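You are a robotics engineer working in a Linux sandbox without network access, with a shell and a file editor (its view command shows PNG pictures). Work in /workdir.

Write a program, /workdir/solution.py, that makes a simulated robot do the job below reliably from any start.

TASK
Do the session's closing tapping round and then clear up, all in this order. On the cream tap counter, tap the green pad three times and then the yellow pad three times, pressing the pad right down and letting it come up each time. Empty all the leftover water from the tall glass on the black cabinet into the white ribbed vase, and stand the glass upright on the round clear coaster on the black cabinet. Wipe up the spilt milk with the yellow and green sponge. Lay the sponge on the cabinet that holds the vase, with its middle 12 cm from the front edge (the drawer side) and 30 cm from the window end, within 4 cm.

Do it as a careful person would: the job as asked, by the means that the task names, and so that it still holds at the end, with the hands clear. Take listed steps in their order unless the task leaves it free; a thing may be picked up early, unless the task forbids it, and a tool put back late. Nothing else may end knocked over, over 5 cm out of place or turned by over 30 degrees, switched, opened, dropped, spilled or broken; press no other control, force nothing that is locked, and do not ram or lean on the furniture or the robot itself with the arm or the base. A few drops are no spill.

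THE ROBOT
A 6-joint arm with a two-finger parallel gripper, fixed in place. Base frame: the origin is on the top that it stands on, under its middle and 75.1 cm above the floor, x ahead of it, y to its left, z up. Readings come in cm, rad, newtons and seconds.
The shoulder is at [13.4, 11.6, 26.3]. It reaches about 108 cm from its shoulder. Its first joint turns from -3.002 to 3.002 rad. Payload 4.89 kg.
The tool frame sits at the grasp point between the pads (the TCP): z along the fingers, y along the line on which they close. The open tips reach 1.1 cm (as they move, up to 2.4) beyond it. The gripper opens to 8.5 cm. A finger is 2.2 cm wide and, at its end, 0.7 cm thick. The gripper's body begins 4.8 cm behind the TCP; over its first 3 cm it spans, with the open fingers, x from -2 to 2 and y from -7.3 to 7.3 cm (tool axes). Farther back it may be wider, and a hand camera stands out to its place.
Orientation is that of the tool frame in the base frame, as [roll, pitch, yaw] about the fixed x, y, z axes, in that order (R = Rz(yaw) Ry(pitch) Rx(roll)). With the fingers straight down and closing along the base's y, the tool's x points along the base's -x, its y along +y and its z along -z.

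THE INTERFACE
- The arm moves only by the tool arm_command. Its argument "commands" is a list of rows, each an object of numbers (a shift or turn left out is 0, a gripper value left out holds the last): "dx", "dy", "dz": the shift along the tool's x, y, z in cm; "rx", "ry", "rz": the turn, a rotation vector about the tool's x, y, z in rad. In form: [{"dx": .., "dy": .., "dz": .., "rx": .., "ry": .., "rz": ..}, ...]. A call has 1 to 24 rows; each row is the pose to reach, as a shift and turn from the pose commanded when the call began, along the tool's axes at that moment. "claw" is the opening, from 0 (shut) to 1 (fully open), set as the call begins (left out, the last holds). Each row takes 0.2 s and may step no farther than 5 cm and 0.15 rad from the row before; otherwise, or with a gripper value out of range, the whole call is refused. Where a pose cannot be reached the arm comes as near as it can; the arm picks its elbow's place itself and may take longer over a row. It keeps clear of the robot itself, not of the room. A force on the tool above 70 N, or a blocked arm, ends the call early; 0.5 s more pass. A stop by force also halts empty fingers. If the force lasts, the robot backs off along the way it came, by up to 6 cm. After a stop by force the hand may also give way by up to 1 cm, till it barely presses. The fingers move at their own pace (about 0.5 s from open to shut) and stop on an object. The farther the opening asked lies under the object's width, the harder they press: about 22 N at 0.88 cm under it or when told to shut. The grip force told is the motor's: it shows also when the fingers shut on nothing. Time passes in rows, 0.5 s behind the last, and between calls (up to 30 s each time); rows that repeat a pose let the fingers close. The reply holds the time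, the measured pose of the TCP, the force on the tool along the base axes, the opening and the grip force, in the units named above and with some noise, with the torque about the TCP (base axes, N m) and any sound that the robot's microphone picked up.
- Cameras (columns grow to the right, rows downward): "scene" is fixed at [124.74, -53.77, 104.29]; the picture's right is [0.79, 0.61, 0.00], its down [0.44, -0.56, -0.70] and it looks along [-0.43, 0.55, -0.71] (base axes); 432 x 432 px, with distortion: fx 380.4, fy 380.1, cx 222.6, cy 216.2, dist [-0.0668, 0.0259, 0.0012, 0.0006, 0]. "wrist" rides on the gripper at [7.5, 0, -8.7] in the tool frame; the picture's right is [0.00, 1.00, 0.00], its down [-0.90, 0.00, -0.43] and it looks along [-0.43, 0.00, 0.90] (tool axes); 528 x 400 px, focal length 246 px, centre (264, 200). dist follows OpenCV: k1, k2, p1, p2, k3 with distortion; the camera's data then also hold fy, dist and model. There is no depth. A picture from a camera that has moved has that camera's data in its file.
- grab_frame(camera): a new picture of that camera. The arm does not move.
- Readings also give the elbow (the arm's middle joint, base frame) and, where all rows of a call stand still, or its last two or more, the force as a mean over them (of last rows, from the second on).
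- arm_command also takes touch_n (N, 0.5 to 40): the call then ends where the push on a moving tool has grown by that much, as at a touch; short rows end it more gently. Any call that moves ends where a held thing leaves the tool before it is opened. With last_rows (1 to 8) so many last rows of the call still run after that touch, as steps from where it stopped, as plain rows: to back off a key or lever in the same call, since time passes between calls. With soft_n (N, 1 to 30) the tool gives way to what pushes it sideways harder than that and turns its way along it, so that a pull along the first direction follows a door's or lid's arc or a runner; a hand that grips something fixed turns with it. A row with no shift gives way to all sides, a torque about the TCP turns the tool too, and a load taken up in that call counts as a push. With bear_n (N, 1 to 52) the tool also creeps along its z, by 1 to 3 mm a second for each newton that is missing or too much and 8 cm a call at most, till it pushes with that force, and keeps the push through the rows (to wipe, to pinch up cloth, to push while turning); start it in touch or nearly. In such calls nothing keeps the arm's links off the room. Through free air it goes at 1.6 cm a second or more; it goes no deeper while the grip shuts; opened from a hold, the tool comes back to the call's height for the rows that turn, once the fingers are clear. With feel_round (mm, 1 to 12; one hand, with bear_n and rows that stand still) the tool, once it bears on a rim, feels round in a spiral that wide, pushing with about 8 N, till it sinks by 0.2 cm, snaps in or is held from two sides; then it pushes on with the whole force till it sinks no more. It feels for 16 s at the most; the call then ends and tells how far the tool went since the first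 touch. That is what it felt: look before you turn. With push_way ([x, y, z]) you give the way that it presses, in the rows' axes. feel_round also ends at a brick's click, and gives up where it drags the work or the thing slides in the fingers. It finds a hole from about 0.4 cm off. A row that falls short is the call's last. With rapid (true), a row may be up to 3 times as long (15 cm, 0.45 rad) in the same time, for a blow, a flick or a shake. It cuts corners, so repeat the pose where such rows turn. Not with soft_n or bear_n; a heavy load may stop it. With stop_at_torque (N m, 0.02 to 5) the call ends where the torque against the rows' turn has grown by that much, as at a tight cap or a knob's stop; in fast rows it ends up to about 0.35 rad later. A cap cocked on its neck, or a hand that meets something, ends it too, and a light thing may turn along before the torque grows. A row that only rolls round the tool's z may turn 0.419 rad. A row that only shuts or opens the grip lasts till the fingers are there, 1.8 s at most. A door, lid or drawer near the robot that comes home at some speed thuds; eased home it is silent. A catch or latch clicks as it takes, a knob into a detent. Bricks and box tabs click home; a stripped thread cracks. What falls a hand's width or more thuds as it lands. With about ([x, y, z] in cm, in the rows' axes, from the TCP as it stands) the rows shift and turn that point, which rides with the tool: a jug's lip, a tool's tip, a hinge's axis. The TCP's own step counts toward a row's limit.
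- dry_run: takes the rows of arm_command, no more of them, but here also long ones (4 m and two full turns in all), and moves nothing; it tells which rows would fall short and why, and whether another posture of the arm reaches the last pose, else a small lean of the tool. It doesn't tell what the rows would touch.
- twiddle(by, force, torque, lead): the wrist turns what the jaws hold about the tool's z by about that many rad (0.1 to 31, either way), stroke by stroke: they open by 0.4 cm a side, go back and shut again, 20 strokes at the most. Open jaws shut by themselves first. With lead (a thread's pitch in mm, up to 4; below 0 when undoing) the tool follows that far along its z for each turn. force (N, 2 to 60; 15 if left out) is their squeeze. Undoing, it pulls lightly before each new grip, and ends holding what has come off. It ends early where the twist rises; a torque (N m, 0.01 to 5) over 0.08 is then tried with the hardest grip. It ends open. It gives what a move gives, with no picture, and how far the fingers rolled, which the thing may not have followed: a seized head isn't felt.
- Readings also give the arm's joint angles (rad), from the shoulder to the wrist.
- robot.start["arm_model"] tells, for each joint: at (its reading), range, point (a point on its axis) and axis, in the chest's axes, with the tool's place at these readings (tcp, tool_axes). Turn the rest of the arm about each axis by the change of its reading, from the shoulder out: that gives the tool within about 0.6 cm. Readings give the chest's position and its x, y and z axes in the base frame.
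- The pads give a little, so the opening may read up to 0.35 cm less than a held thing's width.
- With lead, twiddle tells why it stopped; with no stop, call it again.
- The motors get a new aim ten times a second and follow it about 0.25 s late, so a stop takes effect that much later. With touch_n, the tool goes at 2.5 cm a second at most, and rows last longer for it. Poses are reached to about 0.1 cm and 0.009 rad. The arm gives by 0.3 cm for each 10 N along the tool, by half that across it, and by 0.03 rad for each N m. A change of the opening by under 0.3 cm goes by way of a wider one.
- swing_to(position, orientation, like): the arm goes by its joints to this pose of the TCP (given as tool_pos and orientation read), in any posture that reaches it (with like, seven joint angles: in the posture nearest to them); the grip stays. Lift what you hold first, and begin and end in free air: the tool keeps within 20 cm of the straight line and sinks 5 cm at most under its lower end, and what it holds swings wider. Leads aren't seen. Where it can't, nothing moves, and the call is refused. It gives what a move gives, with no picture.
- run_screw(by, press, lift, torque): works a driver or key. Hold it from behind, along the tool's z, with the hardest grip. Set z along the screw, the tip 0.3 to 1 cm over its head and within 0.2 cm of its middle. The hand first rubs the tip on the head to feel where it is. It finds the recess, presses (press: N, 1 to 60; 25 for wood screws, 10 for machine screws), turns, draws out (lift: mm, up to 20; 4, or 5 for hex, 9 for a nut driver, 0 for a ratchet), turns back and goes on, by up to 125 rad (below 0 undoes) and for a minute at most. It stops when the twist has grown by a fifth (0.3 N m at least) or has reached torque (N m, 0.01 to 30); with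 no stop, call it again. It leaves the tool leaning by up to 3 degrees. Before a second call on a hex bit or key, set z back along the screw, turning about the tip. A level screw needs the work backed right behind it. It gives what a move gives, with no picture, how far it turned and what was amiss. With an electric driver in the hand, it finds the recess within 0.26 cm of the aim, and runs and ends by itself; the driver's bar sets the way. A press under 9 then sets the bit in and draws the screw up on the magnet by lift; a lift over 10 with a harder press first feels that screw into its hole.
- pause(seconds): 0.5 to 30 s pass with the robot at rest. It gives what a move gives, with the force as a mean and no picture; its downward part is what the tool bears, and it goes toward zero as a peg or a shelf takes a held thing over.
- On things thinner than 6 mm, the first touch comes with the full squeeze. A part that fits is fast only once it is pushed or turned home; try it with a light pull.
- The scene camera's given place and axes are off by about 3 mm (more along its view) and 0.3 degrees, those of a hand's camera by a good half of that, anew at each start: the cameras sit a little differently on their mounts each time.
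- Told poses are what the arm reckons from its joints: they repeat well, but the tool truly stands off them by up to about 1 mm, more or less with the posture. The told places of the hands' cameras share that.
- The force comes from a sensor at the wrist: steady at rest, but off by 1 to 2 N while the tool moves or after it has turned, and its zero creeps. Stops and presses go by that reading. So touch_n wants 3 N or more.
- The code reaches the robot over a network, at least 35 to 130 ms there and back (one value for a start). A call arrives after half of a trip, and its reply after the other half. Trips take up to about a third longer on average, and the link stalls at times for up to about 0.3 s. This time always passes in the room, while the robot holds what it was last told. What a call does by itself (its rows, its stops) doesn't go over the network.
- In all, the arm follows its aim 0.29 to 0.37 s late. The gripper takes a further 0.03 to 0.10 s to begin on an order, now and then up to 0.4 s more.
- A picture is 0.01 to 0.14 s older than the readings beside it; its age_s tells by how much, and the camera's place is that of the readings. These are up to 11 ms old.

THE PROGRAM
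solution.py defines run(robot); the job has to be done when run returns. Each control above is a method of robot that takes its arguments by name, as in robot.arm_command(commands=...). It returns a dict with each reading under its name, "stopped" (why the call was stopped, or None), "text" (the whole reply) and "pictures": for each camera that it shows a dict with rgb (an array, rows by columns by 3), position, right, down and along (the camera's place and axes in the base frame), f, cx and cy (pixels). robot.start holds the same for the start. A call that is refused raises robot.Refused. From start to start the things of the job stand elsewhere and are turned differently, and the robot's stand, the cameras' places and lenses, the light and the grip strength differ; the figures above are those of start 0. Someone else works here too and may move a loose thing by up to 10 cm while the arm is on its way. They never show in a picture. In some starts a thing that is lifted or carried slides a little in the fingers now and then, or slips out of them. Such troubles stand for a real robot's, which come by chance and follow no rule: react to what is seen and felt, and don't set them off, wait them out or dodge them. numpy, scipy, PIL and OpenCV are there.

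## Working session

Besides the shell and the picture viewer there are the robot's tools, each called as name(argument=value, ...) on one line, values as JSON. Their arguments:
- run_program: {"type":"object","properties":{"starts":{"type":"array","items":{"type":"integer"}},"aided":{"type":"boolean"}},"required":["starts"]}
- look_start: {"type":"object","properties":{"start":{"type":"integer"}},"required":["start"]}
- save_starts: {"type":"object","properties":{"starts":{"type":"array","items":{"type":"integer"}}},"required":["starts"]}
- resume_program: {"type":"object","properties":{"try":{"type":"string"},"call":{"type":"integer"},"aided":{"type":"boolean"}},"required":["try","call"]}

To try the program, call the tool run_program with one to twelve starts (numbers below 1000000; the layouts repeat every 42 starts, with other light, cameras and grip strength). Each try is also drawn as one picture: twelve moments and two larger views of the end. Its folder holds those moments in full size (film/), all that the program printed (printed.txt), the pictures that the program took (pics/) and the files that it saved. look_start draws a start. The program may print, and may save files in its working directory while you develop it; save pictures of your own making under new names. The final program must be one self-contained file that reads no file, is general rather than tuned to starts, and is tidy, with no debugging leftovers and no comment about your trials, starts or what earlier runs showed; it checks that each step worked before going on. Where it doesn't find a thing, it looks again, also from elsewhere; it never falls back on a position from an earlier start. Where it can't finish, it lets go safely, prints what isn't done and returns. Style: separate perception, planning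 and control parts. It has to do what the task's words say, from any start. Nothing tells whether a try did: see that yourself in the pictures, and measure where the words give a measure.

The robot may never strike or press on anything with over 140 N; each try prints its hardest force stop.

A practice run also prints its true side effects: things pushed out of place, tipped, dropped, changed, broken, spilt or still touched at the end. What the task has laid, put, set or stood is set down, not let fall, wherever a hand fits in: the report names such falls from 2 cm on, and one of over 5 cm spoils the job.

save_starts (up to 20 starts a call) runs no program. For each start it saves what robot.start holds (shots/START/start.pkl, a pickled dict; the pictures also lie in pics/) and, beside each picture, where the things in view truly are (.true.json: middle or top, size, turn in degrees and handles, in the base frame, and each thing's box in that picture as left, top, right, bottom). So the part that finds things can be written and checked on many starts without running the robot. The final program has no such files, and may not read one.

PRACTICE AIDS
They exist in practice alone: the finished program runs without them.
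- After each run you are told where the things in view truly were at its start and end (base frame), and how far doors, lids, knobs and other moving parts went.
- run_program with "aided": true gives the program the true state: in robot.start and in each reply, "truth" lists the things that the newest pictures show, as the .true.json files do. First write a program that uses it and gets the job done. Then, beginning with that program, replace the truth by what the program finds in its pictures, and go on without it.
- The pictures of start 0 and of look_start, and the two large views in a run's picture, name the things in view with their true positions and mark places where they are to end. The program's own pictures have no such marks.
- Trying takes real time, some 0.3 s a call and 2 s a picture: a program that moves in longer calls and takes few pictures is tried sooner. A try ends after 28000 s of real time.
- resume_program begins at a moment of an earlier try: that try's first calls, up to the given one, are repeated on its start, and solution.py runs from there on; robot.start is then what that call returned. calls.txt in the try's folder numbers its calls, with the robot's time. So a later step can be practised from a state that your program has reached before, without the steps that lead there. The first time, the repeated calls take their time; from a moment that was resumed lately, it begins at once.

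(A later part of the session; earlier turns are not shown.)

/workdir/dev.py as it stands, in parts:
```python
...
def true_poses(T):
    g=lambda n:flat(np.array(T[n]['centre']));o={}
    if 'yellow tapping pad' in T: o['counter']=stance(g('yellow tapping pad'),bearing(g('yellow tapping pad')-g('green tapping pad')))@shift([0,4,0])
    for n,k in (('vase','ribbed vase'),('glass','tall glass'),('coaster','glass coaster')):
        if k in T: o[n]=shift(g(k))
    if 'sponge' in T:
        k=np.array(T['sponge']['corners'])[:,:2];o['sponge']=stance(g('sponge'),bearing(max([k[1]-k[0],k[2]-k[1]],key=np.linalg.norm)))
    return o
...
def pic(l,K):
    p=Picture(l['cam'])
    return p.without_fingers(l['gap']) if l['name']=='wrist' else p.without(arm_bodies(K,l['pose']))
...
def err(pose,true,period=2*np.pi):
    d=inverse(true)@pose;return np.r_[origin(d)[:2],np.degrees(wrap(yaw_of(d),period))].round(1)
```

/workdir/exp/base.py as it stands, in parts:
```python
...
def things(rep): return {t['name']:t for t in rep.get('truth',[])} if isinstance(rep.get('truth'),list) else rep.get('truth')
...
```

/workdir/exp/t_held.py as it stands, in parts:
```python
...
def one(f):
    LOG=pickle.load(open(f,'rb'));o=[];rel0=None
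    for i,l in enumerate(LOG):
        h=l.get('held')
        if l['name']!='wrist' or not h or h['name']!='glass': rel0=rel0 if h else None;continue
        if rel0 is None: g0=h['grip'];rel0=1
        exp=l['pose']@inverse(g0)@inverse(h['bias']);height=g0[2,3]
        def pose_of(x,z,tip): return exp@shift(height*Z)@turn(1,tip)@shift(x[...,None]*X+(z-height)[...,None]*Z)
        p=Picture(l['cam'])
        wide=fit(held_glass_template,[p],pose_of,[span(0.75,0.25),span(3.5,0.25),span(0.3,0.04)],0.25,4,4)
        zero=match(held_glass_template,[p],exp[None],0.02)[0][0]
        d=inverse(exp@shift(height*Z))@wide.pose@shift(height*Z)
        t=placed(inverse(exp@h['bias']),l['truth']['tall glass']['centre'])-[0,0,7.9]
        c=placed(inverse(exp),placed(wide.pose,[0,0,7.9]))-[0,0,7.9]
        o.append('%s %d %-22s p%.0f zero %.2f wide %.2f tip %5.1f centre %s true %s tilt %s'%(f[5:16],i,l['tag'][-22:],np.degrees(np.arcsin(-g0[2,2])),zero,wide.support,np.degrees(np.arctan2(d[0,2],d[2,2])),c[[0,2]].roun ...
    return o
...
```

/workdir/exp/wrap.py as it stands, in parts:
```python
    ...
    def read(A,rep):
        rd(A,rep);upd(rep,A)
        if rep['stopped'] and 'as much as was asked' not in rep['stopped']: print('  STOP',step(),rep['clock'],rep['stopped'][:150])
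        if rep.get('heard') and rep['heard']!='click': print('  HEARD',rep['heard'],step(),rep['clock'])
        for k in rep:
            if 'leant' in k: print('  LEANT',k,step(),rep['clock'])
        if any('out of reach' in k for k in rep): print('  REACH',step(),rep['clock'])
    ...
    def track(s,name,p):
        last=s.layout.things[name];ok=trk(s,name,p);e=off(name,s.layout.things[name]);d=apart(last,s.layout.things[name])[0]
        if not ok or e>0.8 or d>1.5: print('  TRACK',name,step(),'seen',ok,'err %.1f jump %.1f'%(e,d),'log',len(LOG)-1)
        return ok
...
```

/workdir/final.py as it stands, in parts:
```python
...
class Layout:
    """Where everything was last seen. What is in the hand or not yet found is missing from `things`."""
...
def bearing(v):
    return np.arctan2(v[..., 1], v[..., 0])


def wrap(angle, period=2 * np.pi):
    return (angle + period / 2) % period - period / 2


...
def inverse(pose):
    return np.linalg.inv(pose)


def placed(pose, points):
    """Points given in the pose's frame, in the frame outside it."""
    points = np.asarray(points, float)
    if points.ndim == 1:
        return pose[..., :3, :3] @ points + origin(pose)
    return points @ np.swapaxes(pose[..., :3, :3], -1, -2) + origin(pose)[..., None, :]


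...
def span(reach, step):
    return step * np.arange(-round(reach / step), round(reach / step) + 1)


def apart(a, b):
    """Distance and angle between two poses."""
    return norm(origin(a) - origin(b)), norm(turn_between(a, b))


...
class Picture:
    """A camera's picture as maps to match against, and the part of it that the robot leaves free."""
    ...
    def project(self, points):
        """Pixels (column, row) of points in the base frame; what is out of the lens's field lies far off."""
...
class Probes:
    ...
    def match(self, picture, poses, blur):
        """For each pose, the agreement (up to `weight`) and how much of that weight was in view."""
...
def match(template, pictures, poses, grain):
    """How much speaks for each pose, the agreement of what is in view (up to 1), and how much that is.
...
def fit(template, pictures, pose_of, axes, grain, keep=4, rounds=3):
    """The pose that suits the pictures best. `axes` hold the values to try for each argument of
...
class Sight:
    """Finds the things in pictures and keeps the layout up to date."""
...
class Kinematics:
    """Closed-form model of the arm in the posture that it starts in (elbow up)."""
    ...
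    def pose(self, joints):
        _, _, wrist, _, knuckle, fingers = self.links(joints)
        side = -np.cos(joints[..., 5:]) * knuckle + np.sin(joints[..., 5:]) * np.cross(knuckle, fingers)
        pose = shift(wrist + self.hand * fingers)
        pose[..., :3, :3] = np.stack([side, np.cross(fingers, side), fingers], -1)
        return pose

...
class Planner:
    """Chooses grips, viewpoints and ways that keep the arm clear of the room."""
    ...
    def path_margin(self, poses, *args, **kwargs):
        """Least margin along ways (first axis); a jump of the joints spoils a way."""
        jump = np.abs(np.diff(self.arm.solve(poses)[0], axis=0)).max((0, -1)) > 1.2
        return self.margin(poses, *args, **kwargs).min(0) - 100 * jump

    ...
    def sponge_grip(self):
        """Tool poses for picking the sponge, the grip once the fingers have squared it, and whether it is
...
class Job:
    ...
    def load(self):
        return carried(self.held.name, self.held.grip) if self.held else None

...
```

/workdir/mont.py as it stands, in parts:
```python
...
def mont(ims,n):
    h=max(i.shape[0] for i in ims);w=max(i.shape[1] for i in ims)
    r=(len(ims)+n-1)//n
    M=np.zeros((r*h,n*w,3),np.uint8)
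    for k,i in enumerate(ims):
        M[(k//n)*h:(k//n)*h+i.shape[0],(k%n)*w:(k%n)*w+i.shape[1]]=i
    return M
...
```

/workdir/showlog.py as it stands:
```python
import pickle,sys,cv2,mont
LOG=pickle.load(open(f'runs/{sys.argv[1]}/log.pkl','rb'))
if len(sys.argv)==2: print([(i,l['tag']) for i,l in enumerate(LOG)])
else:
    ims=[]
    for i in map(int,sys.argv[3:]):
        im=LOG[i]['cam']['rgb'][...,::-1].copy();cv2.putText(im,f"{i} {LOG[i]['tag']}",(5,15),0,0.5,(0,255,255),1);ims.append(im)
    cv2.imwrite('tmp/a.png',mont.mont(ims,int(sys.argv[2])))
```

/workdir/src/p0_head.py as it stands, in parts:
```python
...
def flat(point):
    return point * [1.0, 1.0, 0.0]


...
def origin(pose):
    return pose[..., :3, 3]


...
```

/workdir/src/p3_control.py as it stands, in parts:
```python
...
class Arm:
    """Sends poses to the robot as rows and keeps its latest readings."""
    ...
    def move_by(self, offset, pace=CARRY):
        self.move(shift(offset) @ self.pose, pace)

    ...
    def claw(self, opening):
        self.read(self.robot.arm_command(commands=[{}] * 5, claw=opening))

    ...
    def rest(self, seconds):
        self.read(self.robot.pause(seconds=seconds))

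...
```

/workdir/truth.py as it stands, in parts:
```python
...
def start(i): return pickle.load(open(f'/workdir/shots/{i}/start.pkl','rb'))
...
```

```bash
cd /workdir && python3 - <<'EOF'
s=open('exp/t_held.py').read()
s=s.replace("zero=match(held_glass_template,[p],exp[None],0.02)[0][0]","sl=fit(held_glass_template,[p],lambda x,z:pose_of(x,z,0*x),[span(0.75,0.25),span(2.25,0.25)-1.25],0.25,4,4);zero=sl.support;c0=placed(inverse(exp),placed(sl.pose,[0,0,7.9]))-[0,0,7.9]")
s=s.replace("l['truth']['tall glass'].get('tilt')))","l['truth']['tall glass'].get('tilt'))+' slide %s gain %.2f err %.1f'%(c0[[0,2]].round(1),wide.support-zero,abs(c0[2]-t[2])))")
open('exp/t_held.py','w').write(s)
EOF
./py exp/t_held.py 'runs/032*' 'runs/014*' 'runs/019*' 'runs/013*' > tmp/held.txt; awk '{print $(NF-2)}' tmp/held.txt | sort -n | uniq -c | tr '\n' ';'; echo; awk '{print $(NF)}' tmp/held.txt | sort -n | uniq -c | tr '\n' ';'; echo; awk '$(NF-2)>0.07 || $NF>0.25' tmp/held.txt; grep -o "zero [0-9.]*" tmp/held.txt | sort | head -5
```

```text
      1 -0.08;      1 -0.02;      2 -0.01;      7 -0.00;     34 0.00;     39 0.01;     32 0.02;     24 0.03;     17 0.04;      9 0.05;      5 0.06;      5 0.07;      7 0.08;      3 0.09;      6 0.10;      3 0.11;      1 0.12;      2 0.15;      4 0.16;      2 0.17;      1 0.22;      1 0.24;
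    116 0.0;     66 0.1;     17 0.2;      6 0.3;      1 0.5;
032_start1/ 32 empty_glass/approach   p18 zero 0.52 wide 0.63 tip  -2.3 centre [ 0.5 -0.6] true [ 0.  -0.5] tilt 1 slide [ 0.3 -0.5] gain 0.11 err 0.1
032_start20 36 stand_glass/approach   p24 zero 0.47 wide 0.57 tip  -0.6 centre [ 0.  -0.3] true [ 0.  -0.3] tilt 1 slide [ 0.1 -0.3] gain 0.10 err 0.0
032_start35 30 /take_glass/take_glass p24 zero 0.59 wide 0.69 tip  -0.3 centre [-0.1  0.1] true [-0.1  0. ] tilt 1 slide [0. 0.] gain 0.10 err 0.0
032_start35 37 stand_glass/approach   p24 zero 0.48 wide 0.56 tip  -0.6 centre [ 0.  -0.1] true [-0.1 -0.1] tilt 1 slide [ 0.1 -0.1] gain 0.08 err 0.0
032_start52 36 stand_glass/approach   p18 zero 0.34 wide 0.50 tip  -3.3 centre [ 0.1 -0.7] true [ 0.3 -0.7] tilt 2 slide [ 0.1 -0.8] gain 0.16 err 0.1
032_start52 37 stand_glass/approach   p18 zero 0.41 wide 0.49 tip  -3.2 centre [ 0.1 -0.7] true [ 0.3 -0.7] tilt 1 slide [ 0.1 -0.8] gain 0.08 err 0.1
032_start61 32 empty_glass/approach   p24 zero 0.50 wide 0.57 tip  -2.1 centre [ 0.2 -0.4] true [ 0.  -0.2] tilt 0 slide [-0.3 -0.1] gain 0.08 err 0.1
014_start11 36 stand_glass/approach   p24 zero 0.47 wide 0.56 tip  -2.4 centre [ 0.1 -0.4] true [ 0.2 -0.3] tilt 2 slide [-0.1 -0.3] gain 0.09 err 0.0
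014_start11 37 stand_glass/approach   p24 zero 0.49 wide 0.61 tip  -2.3 centre [ 0.1 -0.7] true [ 0.3 -0.7] tilt 2 slide [ 0.  -0.7] gain 0.12 err 0.0
014_start11 39 stand_glass/approach   p24 zero 0.43 wide 0.59 tip  -6.2 centre [ 0.6 -0.8] true [ 0.3 -0.7] tilt 7 slide [ 0.  -0.7] gain 0.15 err 0.1
014_start11 40 stand_glass/approach   p24 zero 0.48 wide 0.59 tip  -2.3 centre [ 0.1 -0.7] true [ 0.3 -0.7] tilt 4 slide [ 0.  -0.7] gain 0.11 err 0.0
014_start13 33 empty_glass/approach   p24 zero 0.55 wide 0.57 tip  -0.4 centre [-0. -0.] true [-0.3 -0.3] tilt 50 slide [-0.1  0. ] gain 0.02 err 0.3
014_start13 34 empty_glass            p24 zero 0.61 wide 0.62 tip  -0.3 centre [-0.1  0. ] true [-0.2 -0.2] tilt 115 slide [-0.1  0.1] gain 0.01 err 0.3
014_start13 37 stand_glass/approach   p24 zero 0.53 wide 0.62 tip  -3.0 centre [ 0.5 -0.2] true [-0.3 -0. ] tilt 2 slide [ 0.2 -0.1] gain 0.09 err 0.1
014_start25 38 empty_glass/approach   p24 zero 0.54 wide 0.63 tip  -0.7 centre [-0.1 -0. ] true [ 0.2 -0. ] tilt 0 slide [-0.2 -0. ] gain 0.09 err 0.0
014_start25 41 empty_glass/approach   p24 zero 0.59 wide 0.69 tip  -0.7 centre [-0. -0.] true [0.2 0. ] tilt 0 slide [-0.1  0. ] gain 0.10 err 0.0
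014_start25 44 empty_glass/approach   p24 zero 0.56 wide 0.71 tip  -0.9 centre [-0.1 -0. ] true [0.2 0. ] tilt 1 slide [-0.  -0.1] gain 0.15 err 0.1
014_start40 34 empty_glass            p24 zero 0.50 wide 0.53 tip  -1.9 centre [ 0.5 -0.3] true [-0.   0.2] tilt 115 slide [ 0.4 -0.2] gain 0.03 err 0.5
014_start41 32 empty_glass/approach   p24 zero 0.44 wide 0.53 tip  -3.4 centre [ 0.5 -0.2] true [-0.4  0. ] tilt 3 slide [-0. -0.] gain 0.10 err 0.0
014_start41 34 empty_glass            p24 zero 0.54 wide 0.62 tip  -3.7 centre [ 0.4 -0. ] true [-0.4 -0.2] tilt 116 slide [-0.2  0. ] gain 0.08 err 0.2
019_start56 37 stand_glass/approach   p24 zero 0.59 wide 0.66 tip  -0.3 centre [-0. -0.] true [-0.1 -0.1] tilt 0 slide [ 0.1 -0.1] gain 0.08 err 0.0
019_start59 34 empty_glass            p24 zero 0.44 wide 0.66 tip  -4.4 centre [ 0.2 -0. ] true [0.3 0. ] tilt 113 slide [ 0.1 -0.1] gain 0.22 err 0.1
019_start59 36 stand_glass/approach   p24 zero 0.39 wide 0.48 tip  -8.0 centre [ 0.7 -0.1] true [0.4 0. ] tilt 0 slide [ 0.2 -0.1] gain 0.08 err 0.1
019_start59 37 stand_glass/approach   p24 zero 0.40 wide 0.51 tip  -6.0 centre [ 0.5 -0.1] true [ 0.4 -0. ] tilt 2 slide [ 0.1 -0.1] gain 0.11 err 0.1
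019_start60 32 empty_glass/approach   p24 zero 0.51 wide 0.61 tip  -2.1 centre [ 0.2 -0.4] true [-0.2 -0.3] tilt 1 slide [ 0.1 -0.4] gain 0.10 err 0.1
019_start60 33 empty_glass/approach   p24 zero 0.45 wide 0.61 tip  -5.9 centre [ 0.4 -0.6] true [-0.1 -0.6] tilt 48 slide [ 0.2 -0.8] gain 0.16 err 0.2
019_start60 35 empty_glass/approach   p24 zero 0.37 wide 0.61 tip  -6.9 centre [ 0.5 -0.6] true [ 0.  -0.5] tilt 0 slide [ 0.1 -0.6] gain 0.24 err 0.1
019_start60 36 empty_glass/approach   p24 zero 0.41 wide 0.57 tip  -7.4 centre [ 0.5 -0.6] true [ 0.1 -0.6] tilt 50 slide [-0.2 -0.5] gain 0.16 err 0.1
019_start60 37 empty_glass            p24 zero 0.44 wide 0.60 tip  -8.3 centre [ 0.7 -0.6] true [ 0.1 -0.6] tilt 115 slide [-0.1 -0.6] gain 0.16 err 0.0
019_start60 38 empty_glass            p24 zero 0.44 wide 0.61 tip  -9.0 centre [ 0.8 -0.6] true [ 0.1 -0.6] tilt 116 slide [-0.1 -0.5] gain 0.17 err 0.1
019_start60 40 stand_glass/approach   p24 zero 0.36 wide 0.52 tip  -6.7 centre [ 0.3 -0.6] true [ 0.1 -0.6] tilt 4 slide [-0.2 -0.5] gain 0.17 err 0.1
019_start60 41 stand_glass/approach   p24 zero 0.40 wide 0.50 tip  -6.7 centre [ 0.3 -0.5] true [ 0.1 -0.6] tilt 4 slide [-0.1 -0.5] gain 0.10 err 0.0
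019_start71 30 empty_glass/take_glass p24 zero 0.56 wide 0.64 tip  -1.3 centre [ 0.2 -0. ] true [-0.   0.1] tilt 0 slide [ 0.1 -0. ] gain 0.08 err 0.1
019_start71 34 empty_glass            p24 zero 0.62 wide 0.63 tip  -0.4 centre [ 0.1 -0. ] true [ 0.1 -0.3] tilt 115 slide [0. 0.] gain 0.01 err 0.3
019_start82 34 empty_glass            p24 zero 0.56 wide 0.58 tip  -0.4 centre [ 0.1 -0.2] true [0.3 0.2] tilt 105 slide [ 0.1 -0.1] gain 0.02 err 0.3
013_start7/ 33 empty_glass/approach   p24 zero 0.45 wide 0.50 tip  -1.6 centre [ 0.3 -0.3] true [0.3 0. ] tilt 51 slide [ 0.1 -0.3] gain 0.04 err 0.3
013_start7/ 34 empty_glass            p24 zero 0.54 wide 0.55 tip  -0.7 centre [ 0.1 -0.2] true [0.3 0.1] tilt 116 slide [-0.  -0.2] gain 0.02 err 0.3
zero 0.34
zero 0.36
zero 0.37
zero 0.39
zero 0.40
```

```bash
cd /workdir && ./py showlog.py 032_start17 | tr ')' '\n' | tail -26 | tr '\n' ' '; ./py showlog.py 032_start17 3 39 40 41 42 44 46; cat runs/032_start17/calls.txt | sed -n '112,140p' | tr '\n' ';'; ls runs/032_start17/film
```

```text
, (37, 'stand_glass/approach' , (38, 'stand_glass' , (39, 'wipe/take_sponge/approach' , (40, 'wipe/take_sponge/approach' , (41, 'wipe' , (42, 'wipe' , (43, 'wipe' , (44, 'wipe' , (45, 'lay_sponge' , (46, 'lay_sponge/seek' , (47, 'lay_sponge/seek' , (48, 'lay_sponge/seek/need' , (49, 'lay_sponge/seek/need' , (50, 'lay_sponge/seek/need' , (51, 'lay_sponge/seek/need' , (52, 'lay_sponge/seek/need' , (53, 'lay_sponge/seek/need' , (54, 'lay_sponge/seek/need' , (55, 'lay_sponge/seek/need' , (56, 'lay_sponge/seek/need' , (57, 'lay_sponge/seek/need' , (58, 'lay_sponge/seek/need' , (59, 'lay_sponge/seek/need' , (60, 'lay_sponge/seek/need' , (61, 'lay_sponge/seek/need' ] 112 189.9 s arm_command;113 194.4 s arm_command;114 194.5 s grab_frame;115 196.0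 s arm_command;116 196.1 s grab_frame;117 200.8 s arm_command;118 202.2 s arm_command;119 204.3 s pause;120 206.6 s arm_command;121 211.1 s arm_command;122 215.8 s arm_command;123 220.5 s arm_command;124 225.2 s arm_command;125 226.6 s arm_command;126 231.1 s arm_command;127 231.1 s grab_frame;128 231.2 s grab_frame;129 235.0 s arm_command;130 236.5 s arm_command;131 238.6 s pause;132 240.8 s arm_command;133 242.9 s arm_command;134 244.6 s arm_command;135 247.5 s arm_command;136 247.6 s grab_frame;137 249.3 s arm_command;138 249.4 s grab_frame;139 252.4 s arm_command;140 255.5 s arm_command;00_0s.png
01_12s.png
02_37s.png
03_54s.png
04_69s.png
05_86s.png
06_124s.png
07_153s.png
08_188s.png
09_231s.png
10_271s.png
11_278s.png
```

View /workdir/tmp/a.png

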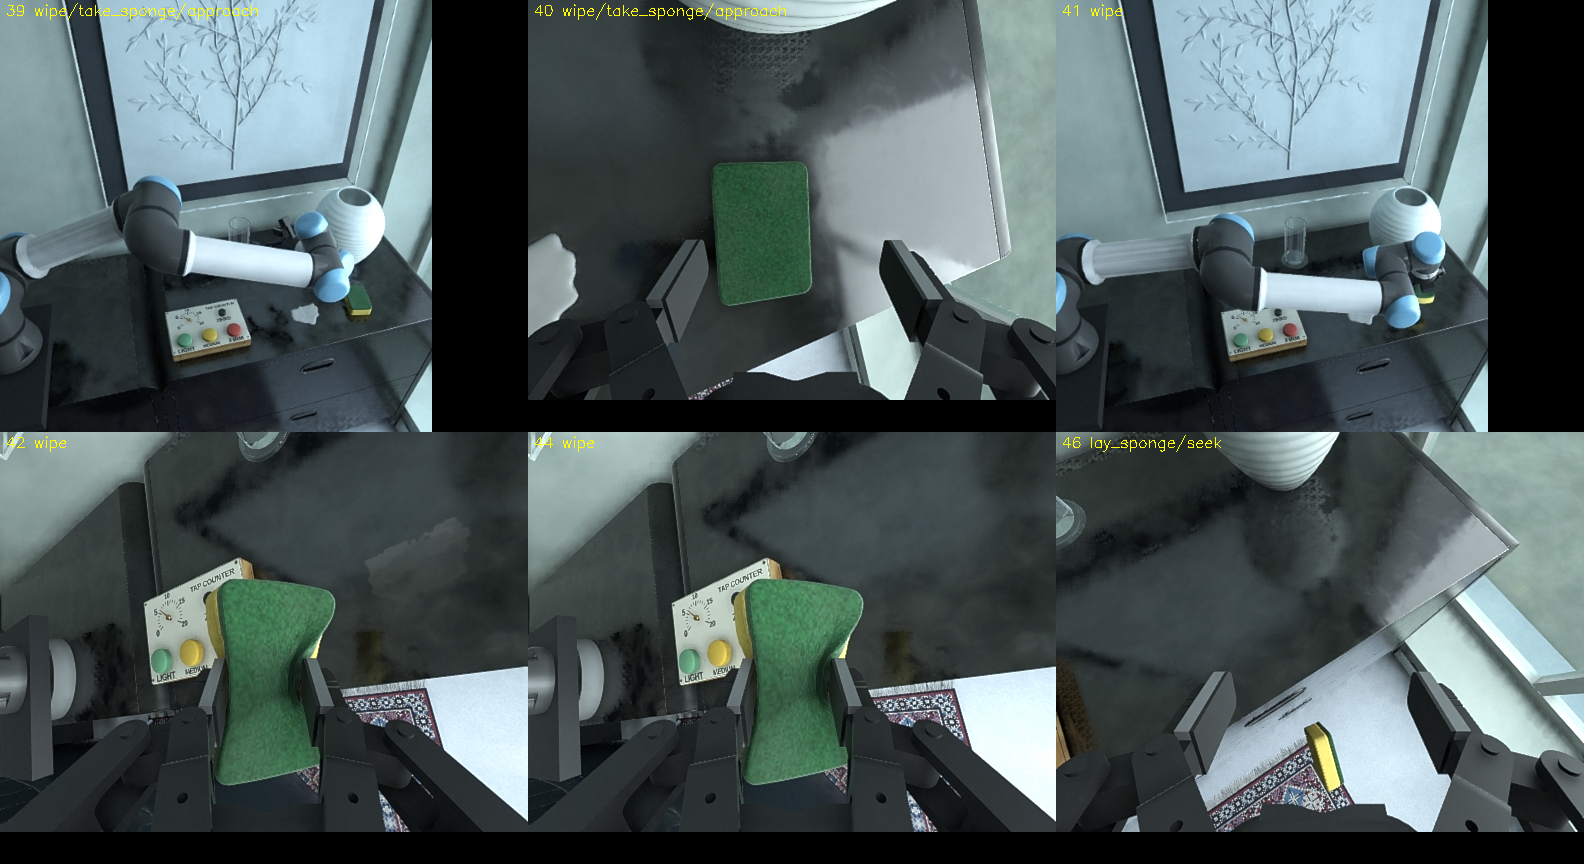

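```bash
cd /workdir && cat > exp/t60.py <<'EOF'
from dev import *
import pickle
LOG=pickle.load(open('runs/032_start60/log.pkl','rb'));K=Kinematics(truth.start(18))
for i,l in enumerate(LOG):
    if 'sponge' in l['tag']:
        lay=Layout(**l['layout']);P=Planner(K,lay);tp=true_poses(l['truth'])['sponge']
        way,g,firm=P.sponge_grip();rel=inverse(lay.things['sponge'])@way[-1]
        o='%d %s err %s along %.1f pitch %.0f skew %.0f side %.0f m %.1f'%(i,l['name'],err(lay.things['sponge'],tp,np.pi),g[0,3],np.degrees(np.arcsin(-g[2,2])),np.degrees(wrap(bearing(rel[:3,1]) -np.pi/2,np.pi)),np.degrees(np.arcsin(rel[2,1])),P.path_margin(way,None,('sponge',),True))
        if l['name']=='wrist':
            last=lay.things['sponge'];ok=Sight(lay).track('sponge',pic(l,K));w=lay.things['sponge']@inverse(last)@way
            o+=' -> %s %s apart %.2f %.2f m %.1f'%(ok,err(lay.things['sponge'],tp,np.pi),*apart(last,lay.things['sponge']),P.path_margin(w,None,('sponge',),True))
        print(o)
EOF
./py exp/t60.py; ./py showlog.py 032_start60 3 40 42 44; cp tmp/a.png tmp/b.png; ./py showlog.py 032_start52 3 39 40 41 42 43 45
```

```text
39 scene err [-0.5  0.1 -0.1] along 0.0 pitch 90 skew -5 side -15 m 1.4
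40 wrist err [-0.5  0.1 -0.1] along 0.0 pitch 90 skew -5 side -15 m 1.4 -> True [ 0.3  0.1 -0.1] apart 0.75 0.00 m -0.3
41 scene err [ 0.3  0.1 -0.1] along 0.0 pitch 78 skew 0 side 15 m 0.9
42 wrist err [ 0.3  0.1 -0.1] along 0.0 pitch 78 skew 0 side 15 m 0.9 -> True [-0.2  0.3 -1.1] apart 0.50 0.02 m 0.4
43 scene err [-0.2  0.3 -1.1] along 0.0 pitch 90 skew -10 side -15 m 1.7
44 wrist err [-0.2  0.3 -1.1] along 0.0 pitch 90 skew -10 side -15 m 1.7 -> True [ 0.7 -0.2  2.1] apart 1.05 0.06 m -0.2
45 scene err [ 0.7 -0.2  2.1] along 0.0 pitch 78 skew 0 side 15 m 1.3
46 wrist err [ 0.7 -0.2  2.1] along 0.0 pitch 78 skew 0 side 15 m 1.3 -> True [-0.2  0.2 -2.2] apart 1.05 0.08 m 0.5
47 scene err [-0.2  0.2 -2.2] along 0.0 pitch 90 skew -5 side -15 m 1.2
48 wrist err [-0.2  0.2 -2.2] along 0.0 pitch 90 skew -5 side -15 m 1.2 -> True [ 0.5  0.2 -4.3] apart 0.75 0.04 m -0.1
```

View /workdir/tmp/b.png

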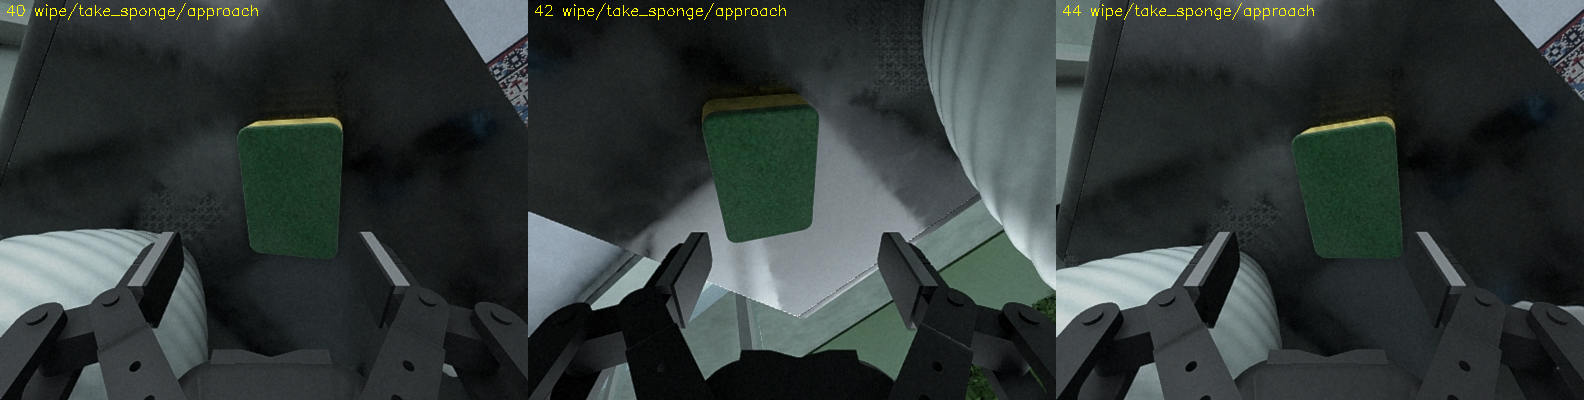

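View /workdir/tmp/a.png

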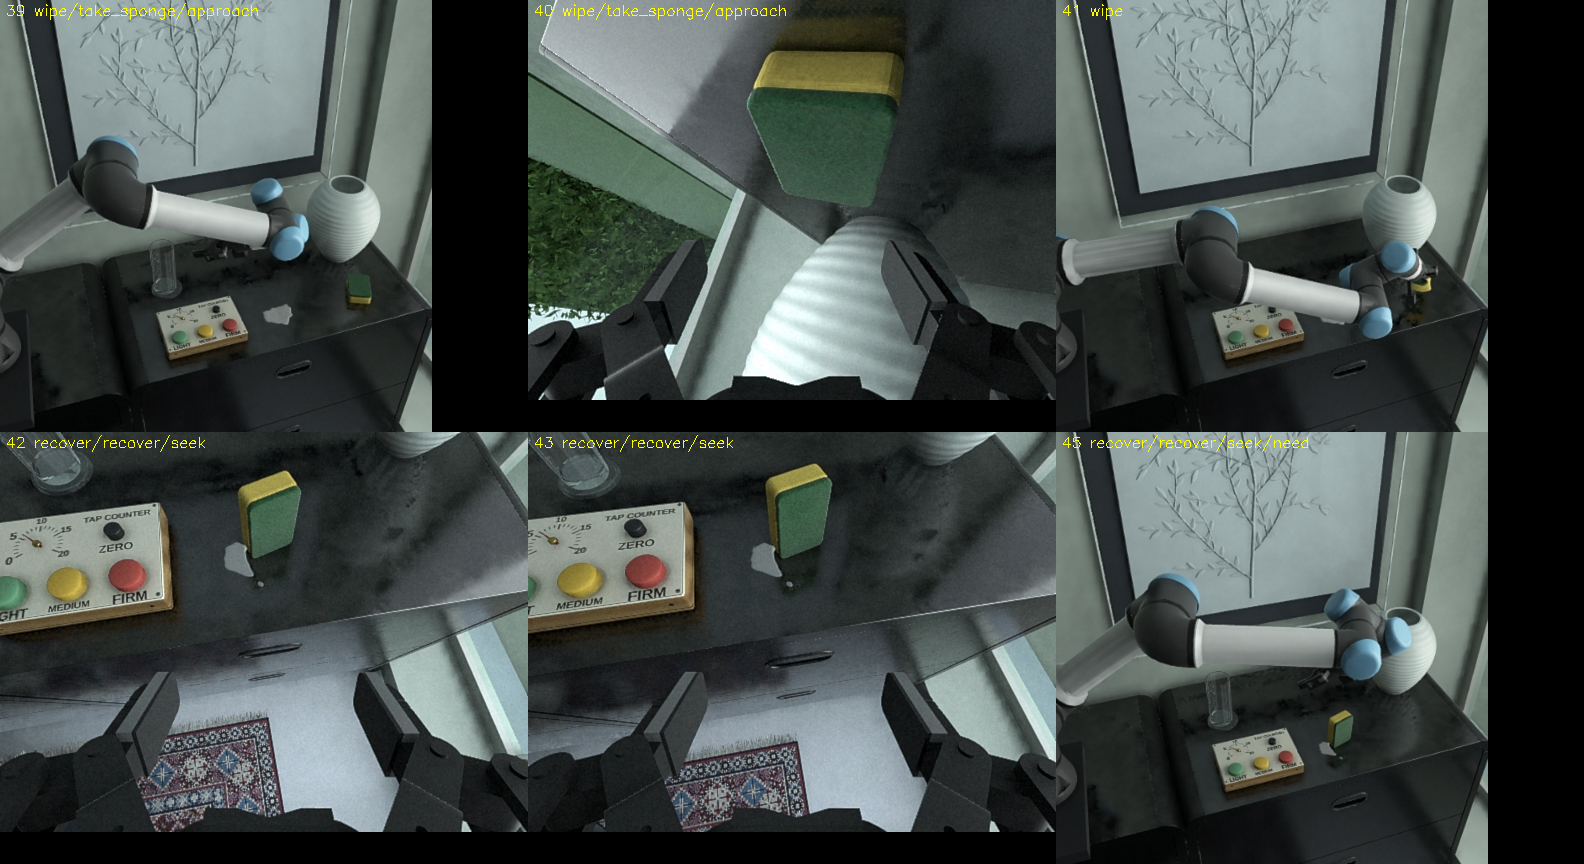

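```bash
cd /workdir && grep -n pause runs/032_start29/calls.txt; sed -n '15,45p' runs/032_start29/calls.txt | tr '\n' ';'; cat > solution.py <<'EOF'
import numpy as np
def run(robot):
    r=robot.start
    def show(tag,r): print(tag,r['clock'],r['tool_pos'],r['force'],r.get('mean force'),r['wrist_torque'],r['finger_gap'],r['grip_force'],[t['centre'] for t in r.get('truth',[]) if t['name']=='sponge'])
    show('start',r)
    for k in range(4): show('pause',robot.pause(seconds=1.5))
    for k in range(3): show('still',robot.arm_command(commands=[{}]*5))
    for k in range(3):
        show('up',robot.arm_command(commands=[{'dz':-0.5},{'dz':-1},{'dz':-1},{'dz':-1}]))
        show('pause',robot.pause(seconds=1.5))
    print(robot.pause(seconds=1.5)['text'])
EOF
```

```text
74:74 109.2 s pause
76:76 116.1 s pause
79:79 122.5 s pause
111:111 190.8 s pause
125:125 228.9 s pause
15 26.7 s grab_frame;16 31.1 s arm_command;17 31.1 s grab_frame;18 32.8 s arm_command;19 35.8 s arm_command;20 37.5 s arm_command;21 37.6 s grab_frame;22 37.7 s grab_frame;23 37.9 s grab_frame;24 39.6 s arm_command;25 42.6 s arm_command;26 44.3 s arm_command;27 44.4 s grab_frame;28 44.5 s grab_frame;29 45.9 s arm_command;30 46.0 s grab_frame;31 47.6 s arm_command;32 50.7 s arm_command;33 52.4 s arm_command;34 52.5 s grab_frame;35 54.2 s arm_command;36 54.3 s grab_frame;37 55.9 s arm_command;38 56.0 s grab_frame;39 57.6 s arm_command;40 60.7 s arm_command;41 62.4 s arm_command;42 62.5 s grab_frame;43 62.5 s grab_frame;44 62.7 s grab_frame;45 64.3 s arm_command;
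```

resume_program(try="032_start29", call=110, aided=true)

```text
start 29: the program ran to its end; ended at 215 s after 14 calls; force stops 0; side effects: sponge is still touched; sponge was laid on the spill, not wiped over it; picture: runs/033_start29/film.png
truly, at the start (base frame, cm): green tapping pad middle [48.2, -4.0, 4.3], slid to -0.0 (shut 0.0, open 0.6); yellow tapping pad middle [55.2, -4.0, 4.3], slid to -0.0 (shut 0.0, open 0.6); tall glass middle [68.8, 31.4, 7.9], turned -166.0 degrees; ribbed vase middle [108.3, 16.6, 13.6], turned -90.0 degrees; glass coaster middle [52.2, 28.5, 0.5], turned 92.0 degrees; sponge middle [106.5, 0.0, 1.6]; right cabinet top top [77.9, 13.0, 0.0], turned 0.0 degrees
truly, at the end (base frame, cm): green tapping pad middle [48.2, -4.0, 4.3], slid to -0.0 (shut 0.0, open 0.6); yellow tapping pad middle [55.2, -4.0, 4.3], slid to -0.0 (shut 0.0, open 0.6); tall glass middle [52.1, 28.5, 8.4], turned -147.0 degrees; ribbed vase middle [108.3, 16.6, 13.6], turned -90.0 degrees; sponge middle [74.5, 5.5, 4.5]; zero button middle [60.5, 2.8, 4.2], slid to -0.0 (shut 0.0, open 0.6); red tapping pad middle [62.2, -4.0, 4.3], slid to -0.0 (shut 0.0, open 0.6); tap counter middle [55.2, 0.0, 1.8], turned 0.0 degrees; right cabinet upper drawer middle [77.9, 7.0, -22.7], slid to 0.0 (shut 0.0, open 40.0)
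truly, parts that move: green tapping pad slides from 0 (shut) to 6 (open) mm: -0 at the start, -0 to 6 on the way, -0 at the end; yellow tapping pad slides from 0 (shut) to 6 (open) mm: -0 at the start, -0 to 5.6 on the way, -0 at the end; zero button slides from 0 (shut) to 6 (open) mm: -0 at the start, -0 to -0 on the way, -0 at the end; red tapping pad slides from 0 (shut) to 6 (open) mm: -0 at the start, -0 to -0 on the way, -0 at the end; right cabinet upper drawer slides from 0 (shut) to 400 (open) mm: 0 at the start, 0 to 0 on the way, 0 at the end
start 188.7 [74.53, 4.81, 4.55] [-2.9, -1.2, 8.5] None [0.99, -0.59, 0.23] 3.68 7.2 [[74.5, 3.3, 2.6]]
pause 190.8 [74.52, 4.8, 4.55] [-3.2, -1.1, 8.6] [-2.89, -1.14, 8.28] [1.0, -0.61, 0.25] 3.68 7.5 [[74.5, 3.2, 2.6]]
pause 192.8 [74.52, 4.8, 4.55] [-2.8, -1.0, 8.7] [-2.94, -1.13, 8.56] [1.0, -0.58, 0.23] 3.68 7.5 [[74.5, 3.2, 2.6]]
pause 194.9 [74.52, 4.8, 4.55] [-2.3, -1.2, 8.4] [-2.5, -1.1, 8.51] [0.99, -0.54, 0.16] 3.68 7.1 [[74.5, 3.2, 2.6]]
pause 196.9 [74.52, 4.8, 4.55] [-2.5, -1.7, 8.1] [-2.62, -1.31, 8.23] [1.0, -0.57, 0.18] 3.68 7.7 [[74.5, 3.2, 2.6]]
still 198.8 [74.52, 4.8, 4.55] [-2.5, -1.3, 8.4] [-2.77, -1.42, 8.31] [1.0, -0.57, 0.17] 3.68 7.4 [[74.5, 3.2, 2.6]]
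still 200.6 [74.52, 4.8, 4.55] [-2.7, -1.1, 7.9] [-2.74, -1.38, 8.15] [0.93, -0.59, 0.2] 3.68 7.4 [[74.5, 3.2, 2.6]]
still 202.3 [74.52, 4.8, 4.55] [-2.8, -1.3, 7.9] [-2.93, -1.26, 7.97] [0.95, -0.59, 0.21] 3.68 7.5 [[74.5, 3.2, 2.6]]
up 203.8 [74.56, 5.62, 5.19] [-3.2, -0.6, 8.3] [-2.94, -0.88, 8.1] [0.92, -0.63, 0.26] 3.68 7.8 [[74.6, 4.0, 3.2]]
pause 205.9 [74.55, 5.62, 5.19] [-2.5, -0.4, 8.4] [-3.23, -0.69, 8.22] [0.92, -0.56, 0.19] 3.68 7.5 [[74.6, 4.0, 3.2]]
up 207.4 [74.55, 6.28, 5.82] [-2.7, -0.6, 7.9] [-2.6, -0.82, 8.12] [0.88, -0.6, 0.2] 3.68 6.9 [[74.5, 4.7, 3.9]]
pause 209.5 [74.55, 6.28, 5.82] [-2.7, -0.5, 7.8] [-2.8, -0.73, 7.97] [0.87, -0.59, 0.19] 3.68 6.9 [[74.6, 4.7, 3.9]]
up 211.0 [74.55, 7.07, 6.51] [-3.0, -1.6, 7.2] [-2.94, -1.38, 7.71] [0.91, -0.62, 0.22] 3.68 7.6 [[74.5, 5.5, 4.5]]
pause 213.1 [74.55, 7.07, 6.51] [-2.6, -1.3, 7.6] [-2.74, -1.38, 7.63] [0.92, -0.59, 0.19] 3.68 7.1 [[74.5, 5.5, 4.5]]
clock: 215.1
tool_pos: [74.55, 7.07, 6.51]
orientation: [-3.136, -0.874, -1.59]
force: [-2.8, -1.7, 7.5]
mean force: [-2.66, -1.43, 7.9]
wrist_torque: [0.95, -0.61, 0.21]
finger_gap: 3.68
grip_force: 7.1
joint angles: [0.173, 0.937, 0.0, 1.403, 2.122, 2.424, -1.281]
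elbow: [39.61, 6.58, 51.52]
chest position: [-0.01, 0.0, 26.3]
chest axes: [[1.0, 0.0, 0.0], [0.0, 1.0, 0.0], [0.0, 0.0, 1.0]]
```

```bash
cd /workdir && cat > solution.py <<'EOF'
import numpy as np
def run(robot):
    r=robot.start
    def show(tag,r): print(tag,r['clock'],r['tool_pos'],r.get('mean force'),r['wrist_torque'],r['finger_gap'],r['grip_force'],[t['centre'] for t in r.get('truth',[]) if t['name']=='sponge'])
    show('start',r)
    for c in (0.42,0.46,0.5,0.55,0.6,0.66,0.42,0.8,1.0,0.0,1.0):
        show('claw %g'%c,robot.arm_command(commands=[{}]*6,claw=c))
        if c==0.8: robot.arm_command(commands=[{'dz':-2},{'dz':-4},{'dz':-6},{'dz':-8}],claw=1.0)
EOF
```

```text
(no output)
```

resume_program(try="032_start29", call=110, aided=true)

```text
start 29: the program ran to its end; ended at 214 s after 12 calls; force stops 0; side effects: sponge was laid on the spill, not wiped over it; picture: runs/034_start29/film.png
truly, at the start (base frame, cm): green tapping pad middle [48.2, -4.0, 4.3], slid to -0.0 (shut 0.0, open 0.6); yellow tapping pad middle [55.2, -4.0, 4.3], slid to -0.0 (shut 0.0, open 0.6); tall glass middle [68.8, 31.4, 7.9], turned -166.0 degrees; ribbed vase middle [108.3, 16.6, 13.6], turned -90.0 degrees; glass coaster middle [52.2, 28.5, 0.5], turned 92.0 degrees; sponge middle [106.5, 0.0, 1.6]; right cabinet top top [77.9, 13.0, 0.0], turned 0.0 degrees
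truly, at the end (base frame, cm): green tapping pad middle [48.2, -4.0, 4.3], slid to -0.0 (shut 0.0, open 0.6); yellow tapping pad middle [55.2, -4.0, 4.3], slid to -0.0 (shut 0.0, open 0.6); tall glass middle [52.1, 28.5, 8.4], turned -147.0 degrees; ribbed vase middle [108.3, 16.6, 13.6], turned -90.0 degrees; glass coaster middle [52.2, 28.5, 0.5], turned 92.0 degrees; sponge middle [74.5, 3.7, 1.6]; right cabinet top top [77.9, 13.0, 0.0], turned 0.0 degrees; zero button middle [60.5, 2.8, 4.2], slid to -0.0 (shut 0.0, open 0.6); red tapping pad middle [62.2, -4.0, 4.3], slid to -0.0 (shut 0.0, open 0.6); tap counter middle [55.2, 0.0, 1.8], turned 0.0 degrees; right cabinet upper drawer middle [77.9, 7.0, -22.7], slid to 0.0 (shut 0.0, open 40.0)
truly, parts that move: green tapping pad slides from 0 (shut) to 6 (open) mm: -0 at the start, -0 to -0 on the way, -0 at the end; yellow tapping pad slides from 0 (shut) to 6 (open) mm: -0 at the start, -0 to -0 on the way, -0 at the end; zero button slides from 0 (shut) to 6 (open) mm: -0 at the start, -0 to -0 on the way, -0 at the end; red tapping pad slides from 0 (shut) to 6 (open) mm: -0 at the start, -0 to -0 on the way, -0 at the end; right cabinet upper drawer slides from 0 (shut) to 400 (open) mm: 0 at the start, 0 to 0 on the way, 0 at the end
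start 188.7 [74.53, 4.81, 4.55] None [0.99, -0.59, 0.23] 3.68 7.2 [[74.5, 3.3, 2.6]]
claw 0.42 190.7 [74.52, 4.8, 4.55] [-2.88, -1.14, 8.27] [1.01, -0.61, 0.24] 3.68 7.5 [[74.5, 3.2, 2.6]]
claw 0.46 192.6 [74.52, 4.79, 4.54] [-2.99, -1.16, 8.58] [0.99, -0.6, 0.23] 4.12 6.5 [[74.5, 3.3, 2.7]]
claw 0.5 194.5 [74.52, 4.79, 4.53] [-2.62, -1.04, 8.6] [0.96, -0.57, 0.19] 4.39 5.5 [[74.5, 3.3, 2.7]]
claw 0.55 196.4 [74.52, 4.79, 4.53] [-2.64, -1.2, 8.35] [0.98, -0.59, 0.21] 4.83 5.3 [[74.5, 3.3, 2.8]]
claw 0.6 198.4 [74.52, 4.79, 4.53] [-2.69, -1.36, 8.36] [0.96, -0.62, 0.23] 5.24 4.2 [[74.5, 3.4, 2.9]]
claw 0.66 200.3 [74.52, 4.78, 4.52] [-2.81, -1.42, 8.27] [0.99, -0.62, 0.23] 5.63 3.3 [[74.5, 3.5, 3.0]]
claw 0.42 202.6 [74.52, 4.78, 4.51] [-2.84, -1.13, 8.03] [0.92, -0.57, 0.19] 3.68 7.4 [[74.5, 3.2, 2.5]]
claw 0.8 204.7 [74.53, 4.78, 4.51] [-2.88, -0.79, 8.25] [0.95, -0.63, 0.27] 6.81 0.1 [[74.5, 3.7, 1.6]]
claw 1 208.4 [74.47, 10.4, 9.4] [-2.42, -1.28, 7.89] [0.96, -0.56, 0.15] 8.49 0.0 [[74.5, 3.7, 1.6]]
claw 0 211.0 [74.47, 10.4, 9.4] [-2.54, -1.3, 7.84] [0.96, -0.59, 0.19] 0.0 28.2 [[74.5, 3.7, 1.6]]
claw 1 213.5 [74.44, 10.38, 9.46] [-2.51, -1.11, 8.06] [0.97, -0.58, 0.18] 8.51 0.1 [[74.5, 3.7, 1.6]]
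```

```bash
cd /workdir && cat > exp/milkshow.py <<'EOF'
from dev import *
import pickle,glob,sys,mont
ims=[]
for f in sum([sorted(glob.glob(p+'/log.pkl')) for p in sys.argv[1:]],[]):
    LOG=pickle.load(open(f,'rb'))
    for i,l in enumerate(LOG):
        if l['name']=='wrist' and l['tag'] in('wipe','lay_sponge/seek') :
            p=Picture(l['cam']);m=l['layout']['milk'];C=l['layout']['cabinet'];c=placed(inverse(C),m.mean(0))
            x,y=np.meshgrid(np.arange(-9,9,0.09),np.arange(9,-9,-0.09));px=p.project(placed(C,np.stack([x+c[0],y+c[1],0*x],-1)))
            im=cv2.remap(l['cam']['rgb'],px,None,cv2.INTER_LINEAR)[...,::-1];im=np.clip(im*(90/max(np.median(im),5)),0,255).astype(np.uint8).copy()
            cv2.putText(im,'%s %d'%(f[5:16],i),(3,12),0,0.4,(0,255,255),1);ims.append(im)
cv2.imwrite('tmp/a.png',mont.mont(ims,8))
EOF
./py exp/milkshow.py 'runs/032*' 'runs/019*'
```

```text
(no output)
```

View /workdir/tmp/a.png

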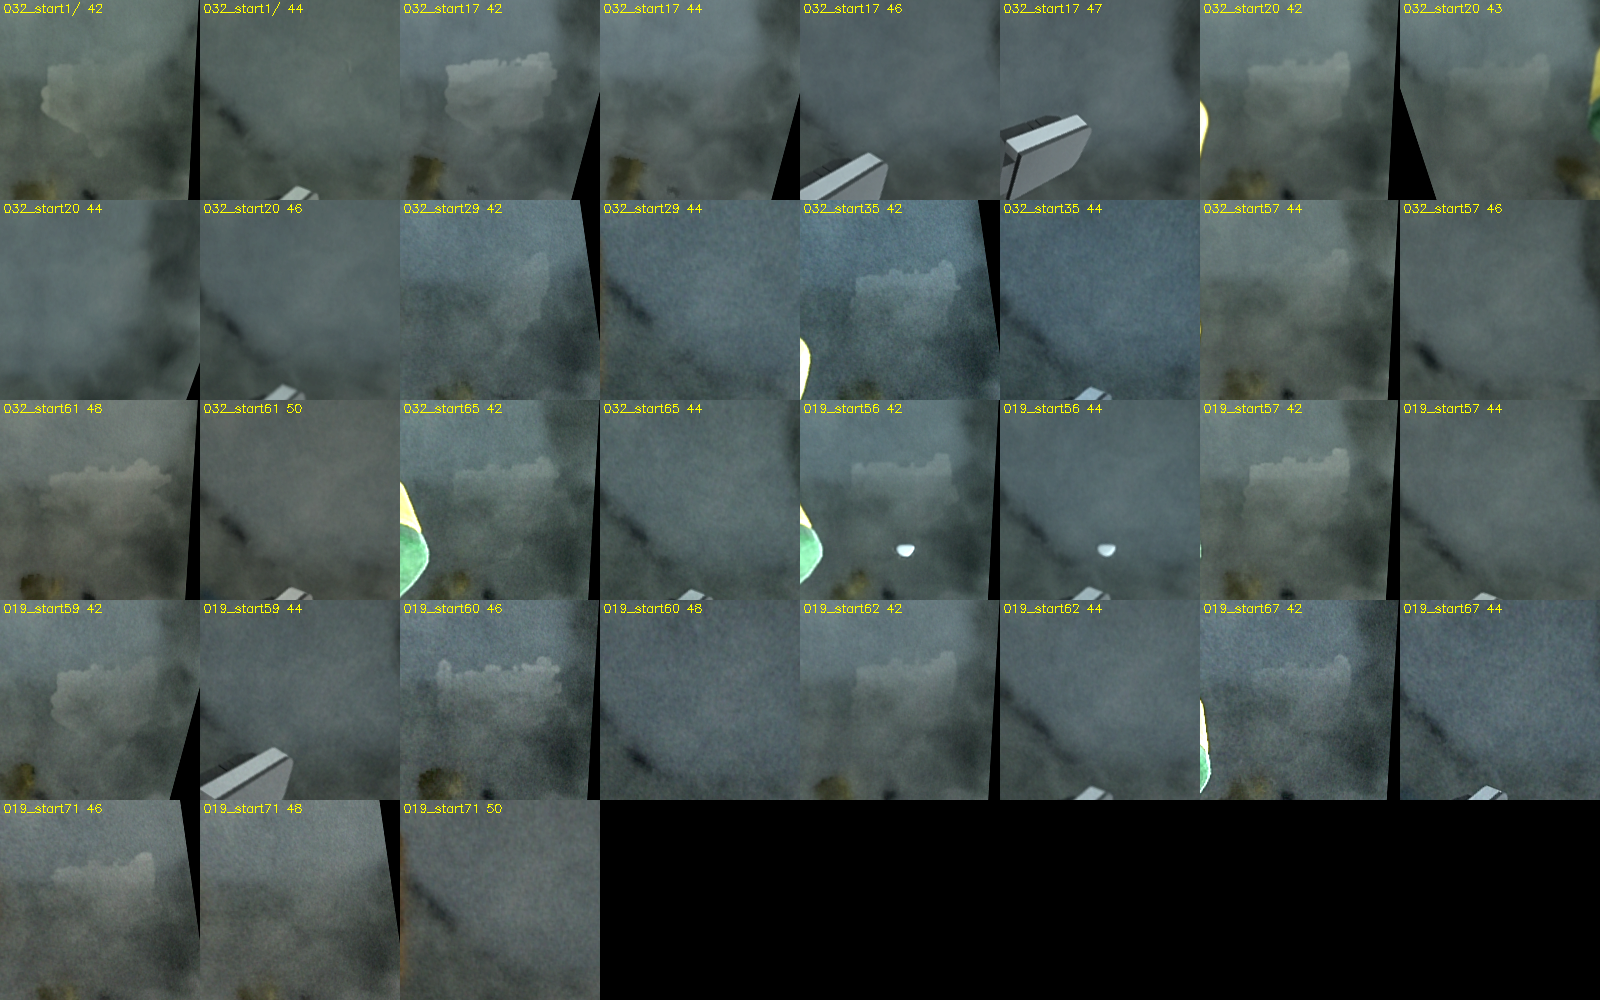

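```bash
cd /workdir && cat src/p0_head.py src/p3_control.py > solution.py && cat >> solution.py <<'EOF'
def run(robot):
    A=Arm(robot);n=[0]
    def show(tag):
        r=robot.grab_frame(camera='wrist');n[0]+=1
        print(n[0],tag,origin(A.pose).round(1),A.force,A.gap,A.squeeze,[(t['centre'],t.get('tilt')) for t in r.get('truth',[]) if t['name']=='sponge'])
    show('start')
    A.claw(1.0);show('open')
    A.move_by(7*Z);show('up')
    A.rest(2);show('rest')
    A.move_by(-7*Z);show('down')
    y=flat(A.pose[:3,1])
    for s in (1,-1):
        A.move_by(s*2*y,Arm.CAREFUL);show('side %d'%s)
        A.move_by(-s*2*y,Arm.CAREFUL)
        A.move_by(7*Z);show('up')
        A.move_by(-7*Z)
    A.move_by(7*Z)
EOF
```

```text
(no output)
```

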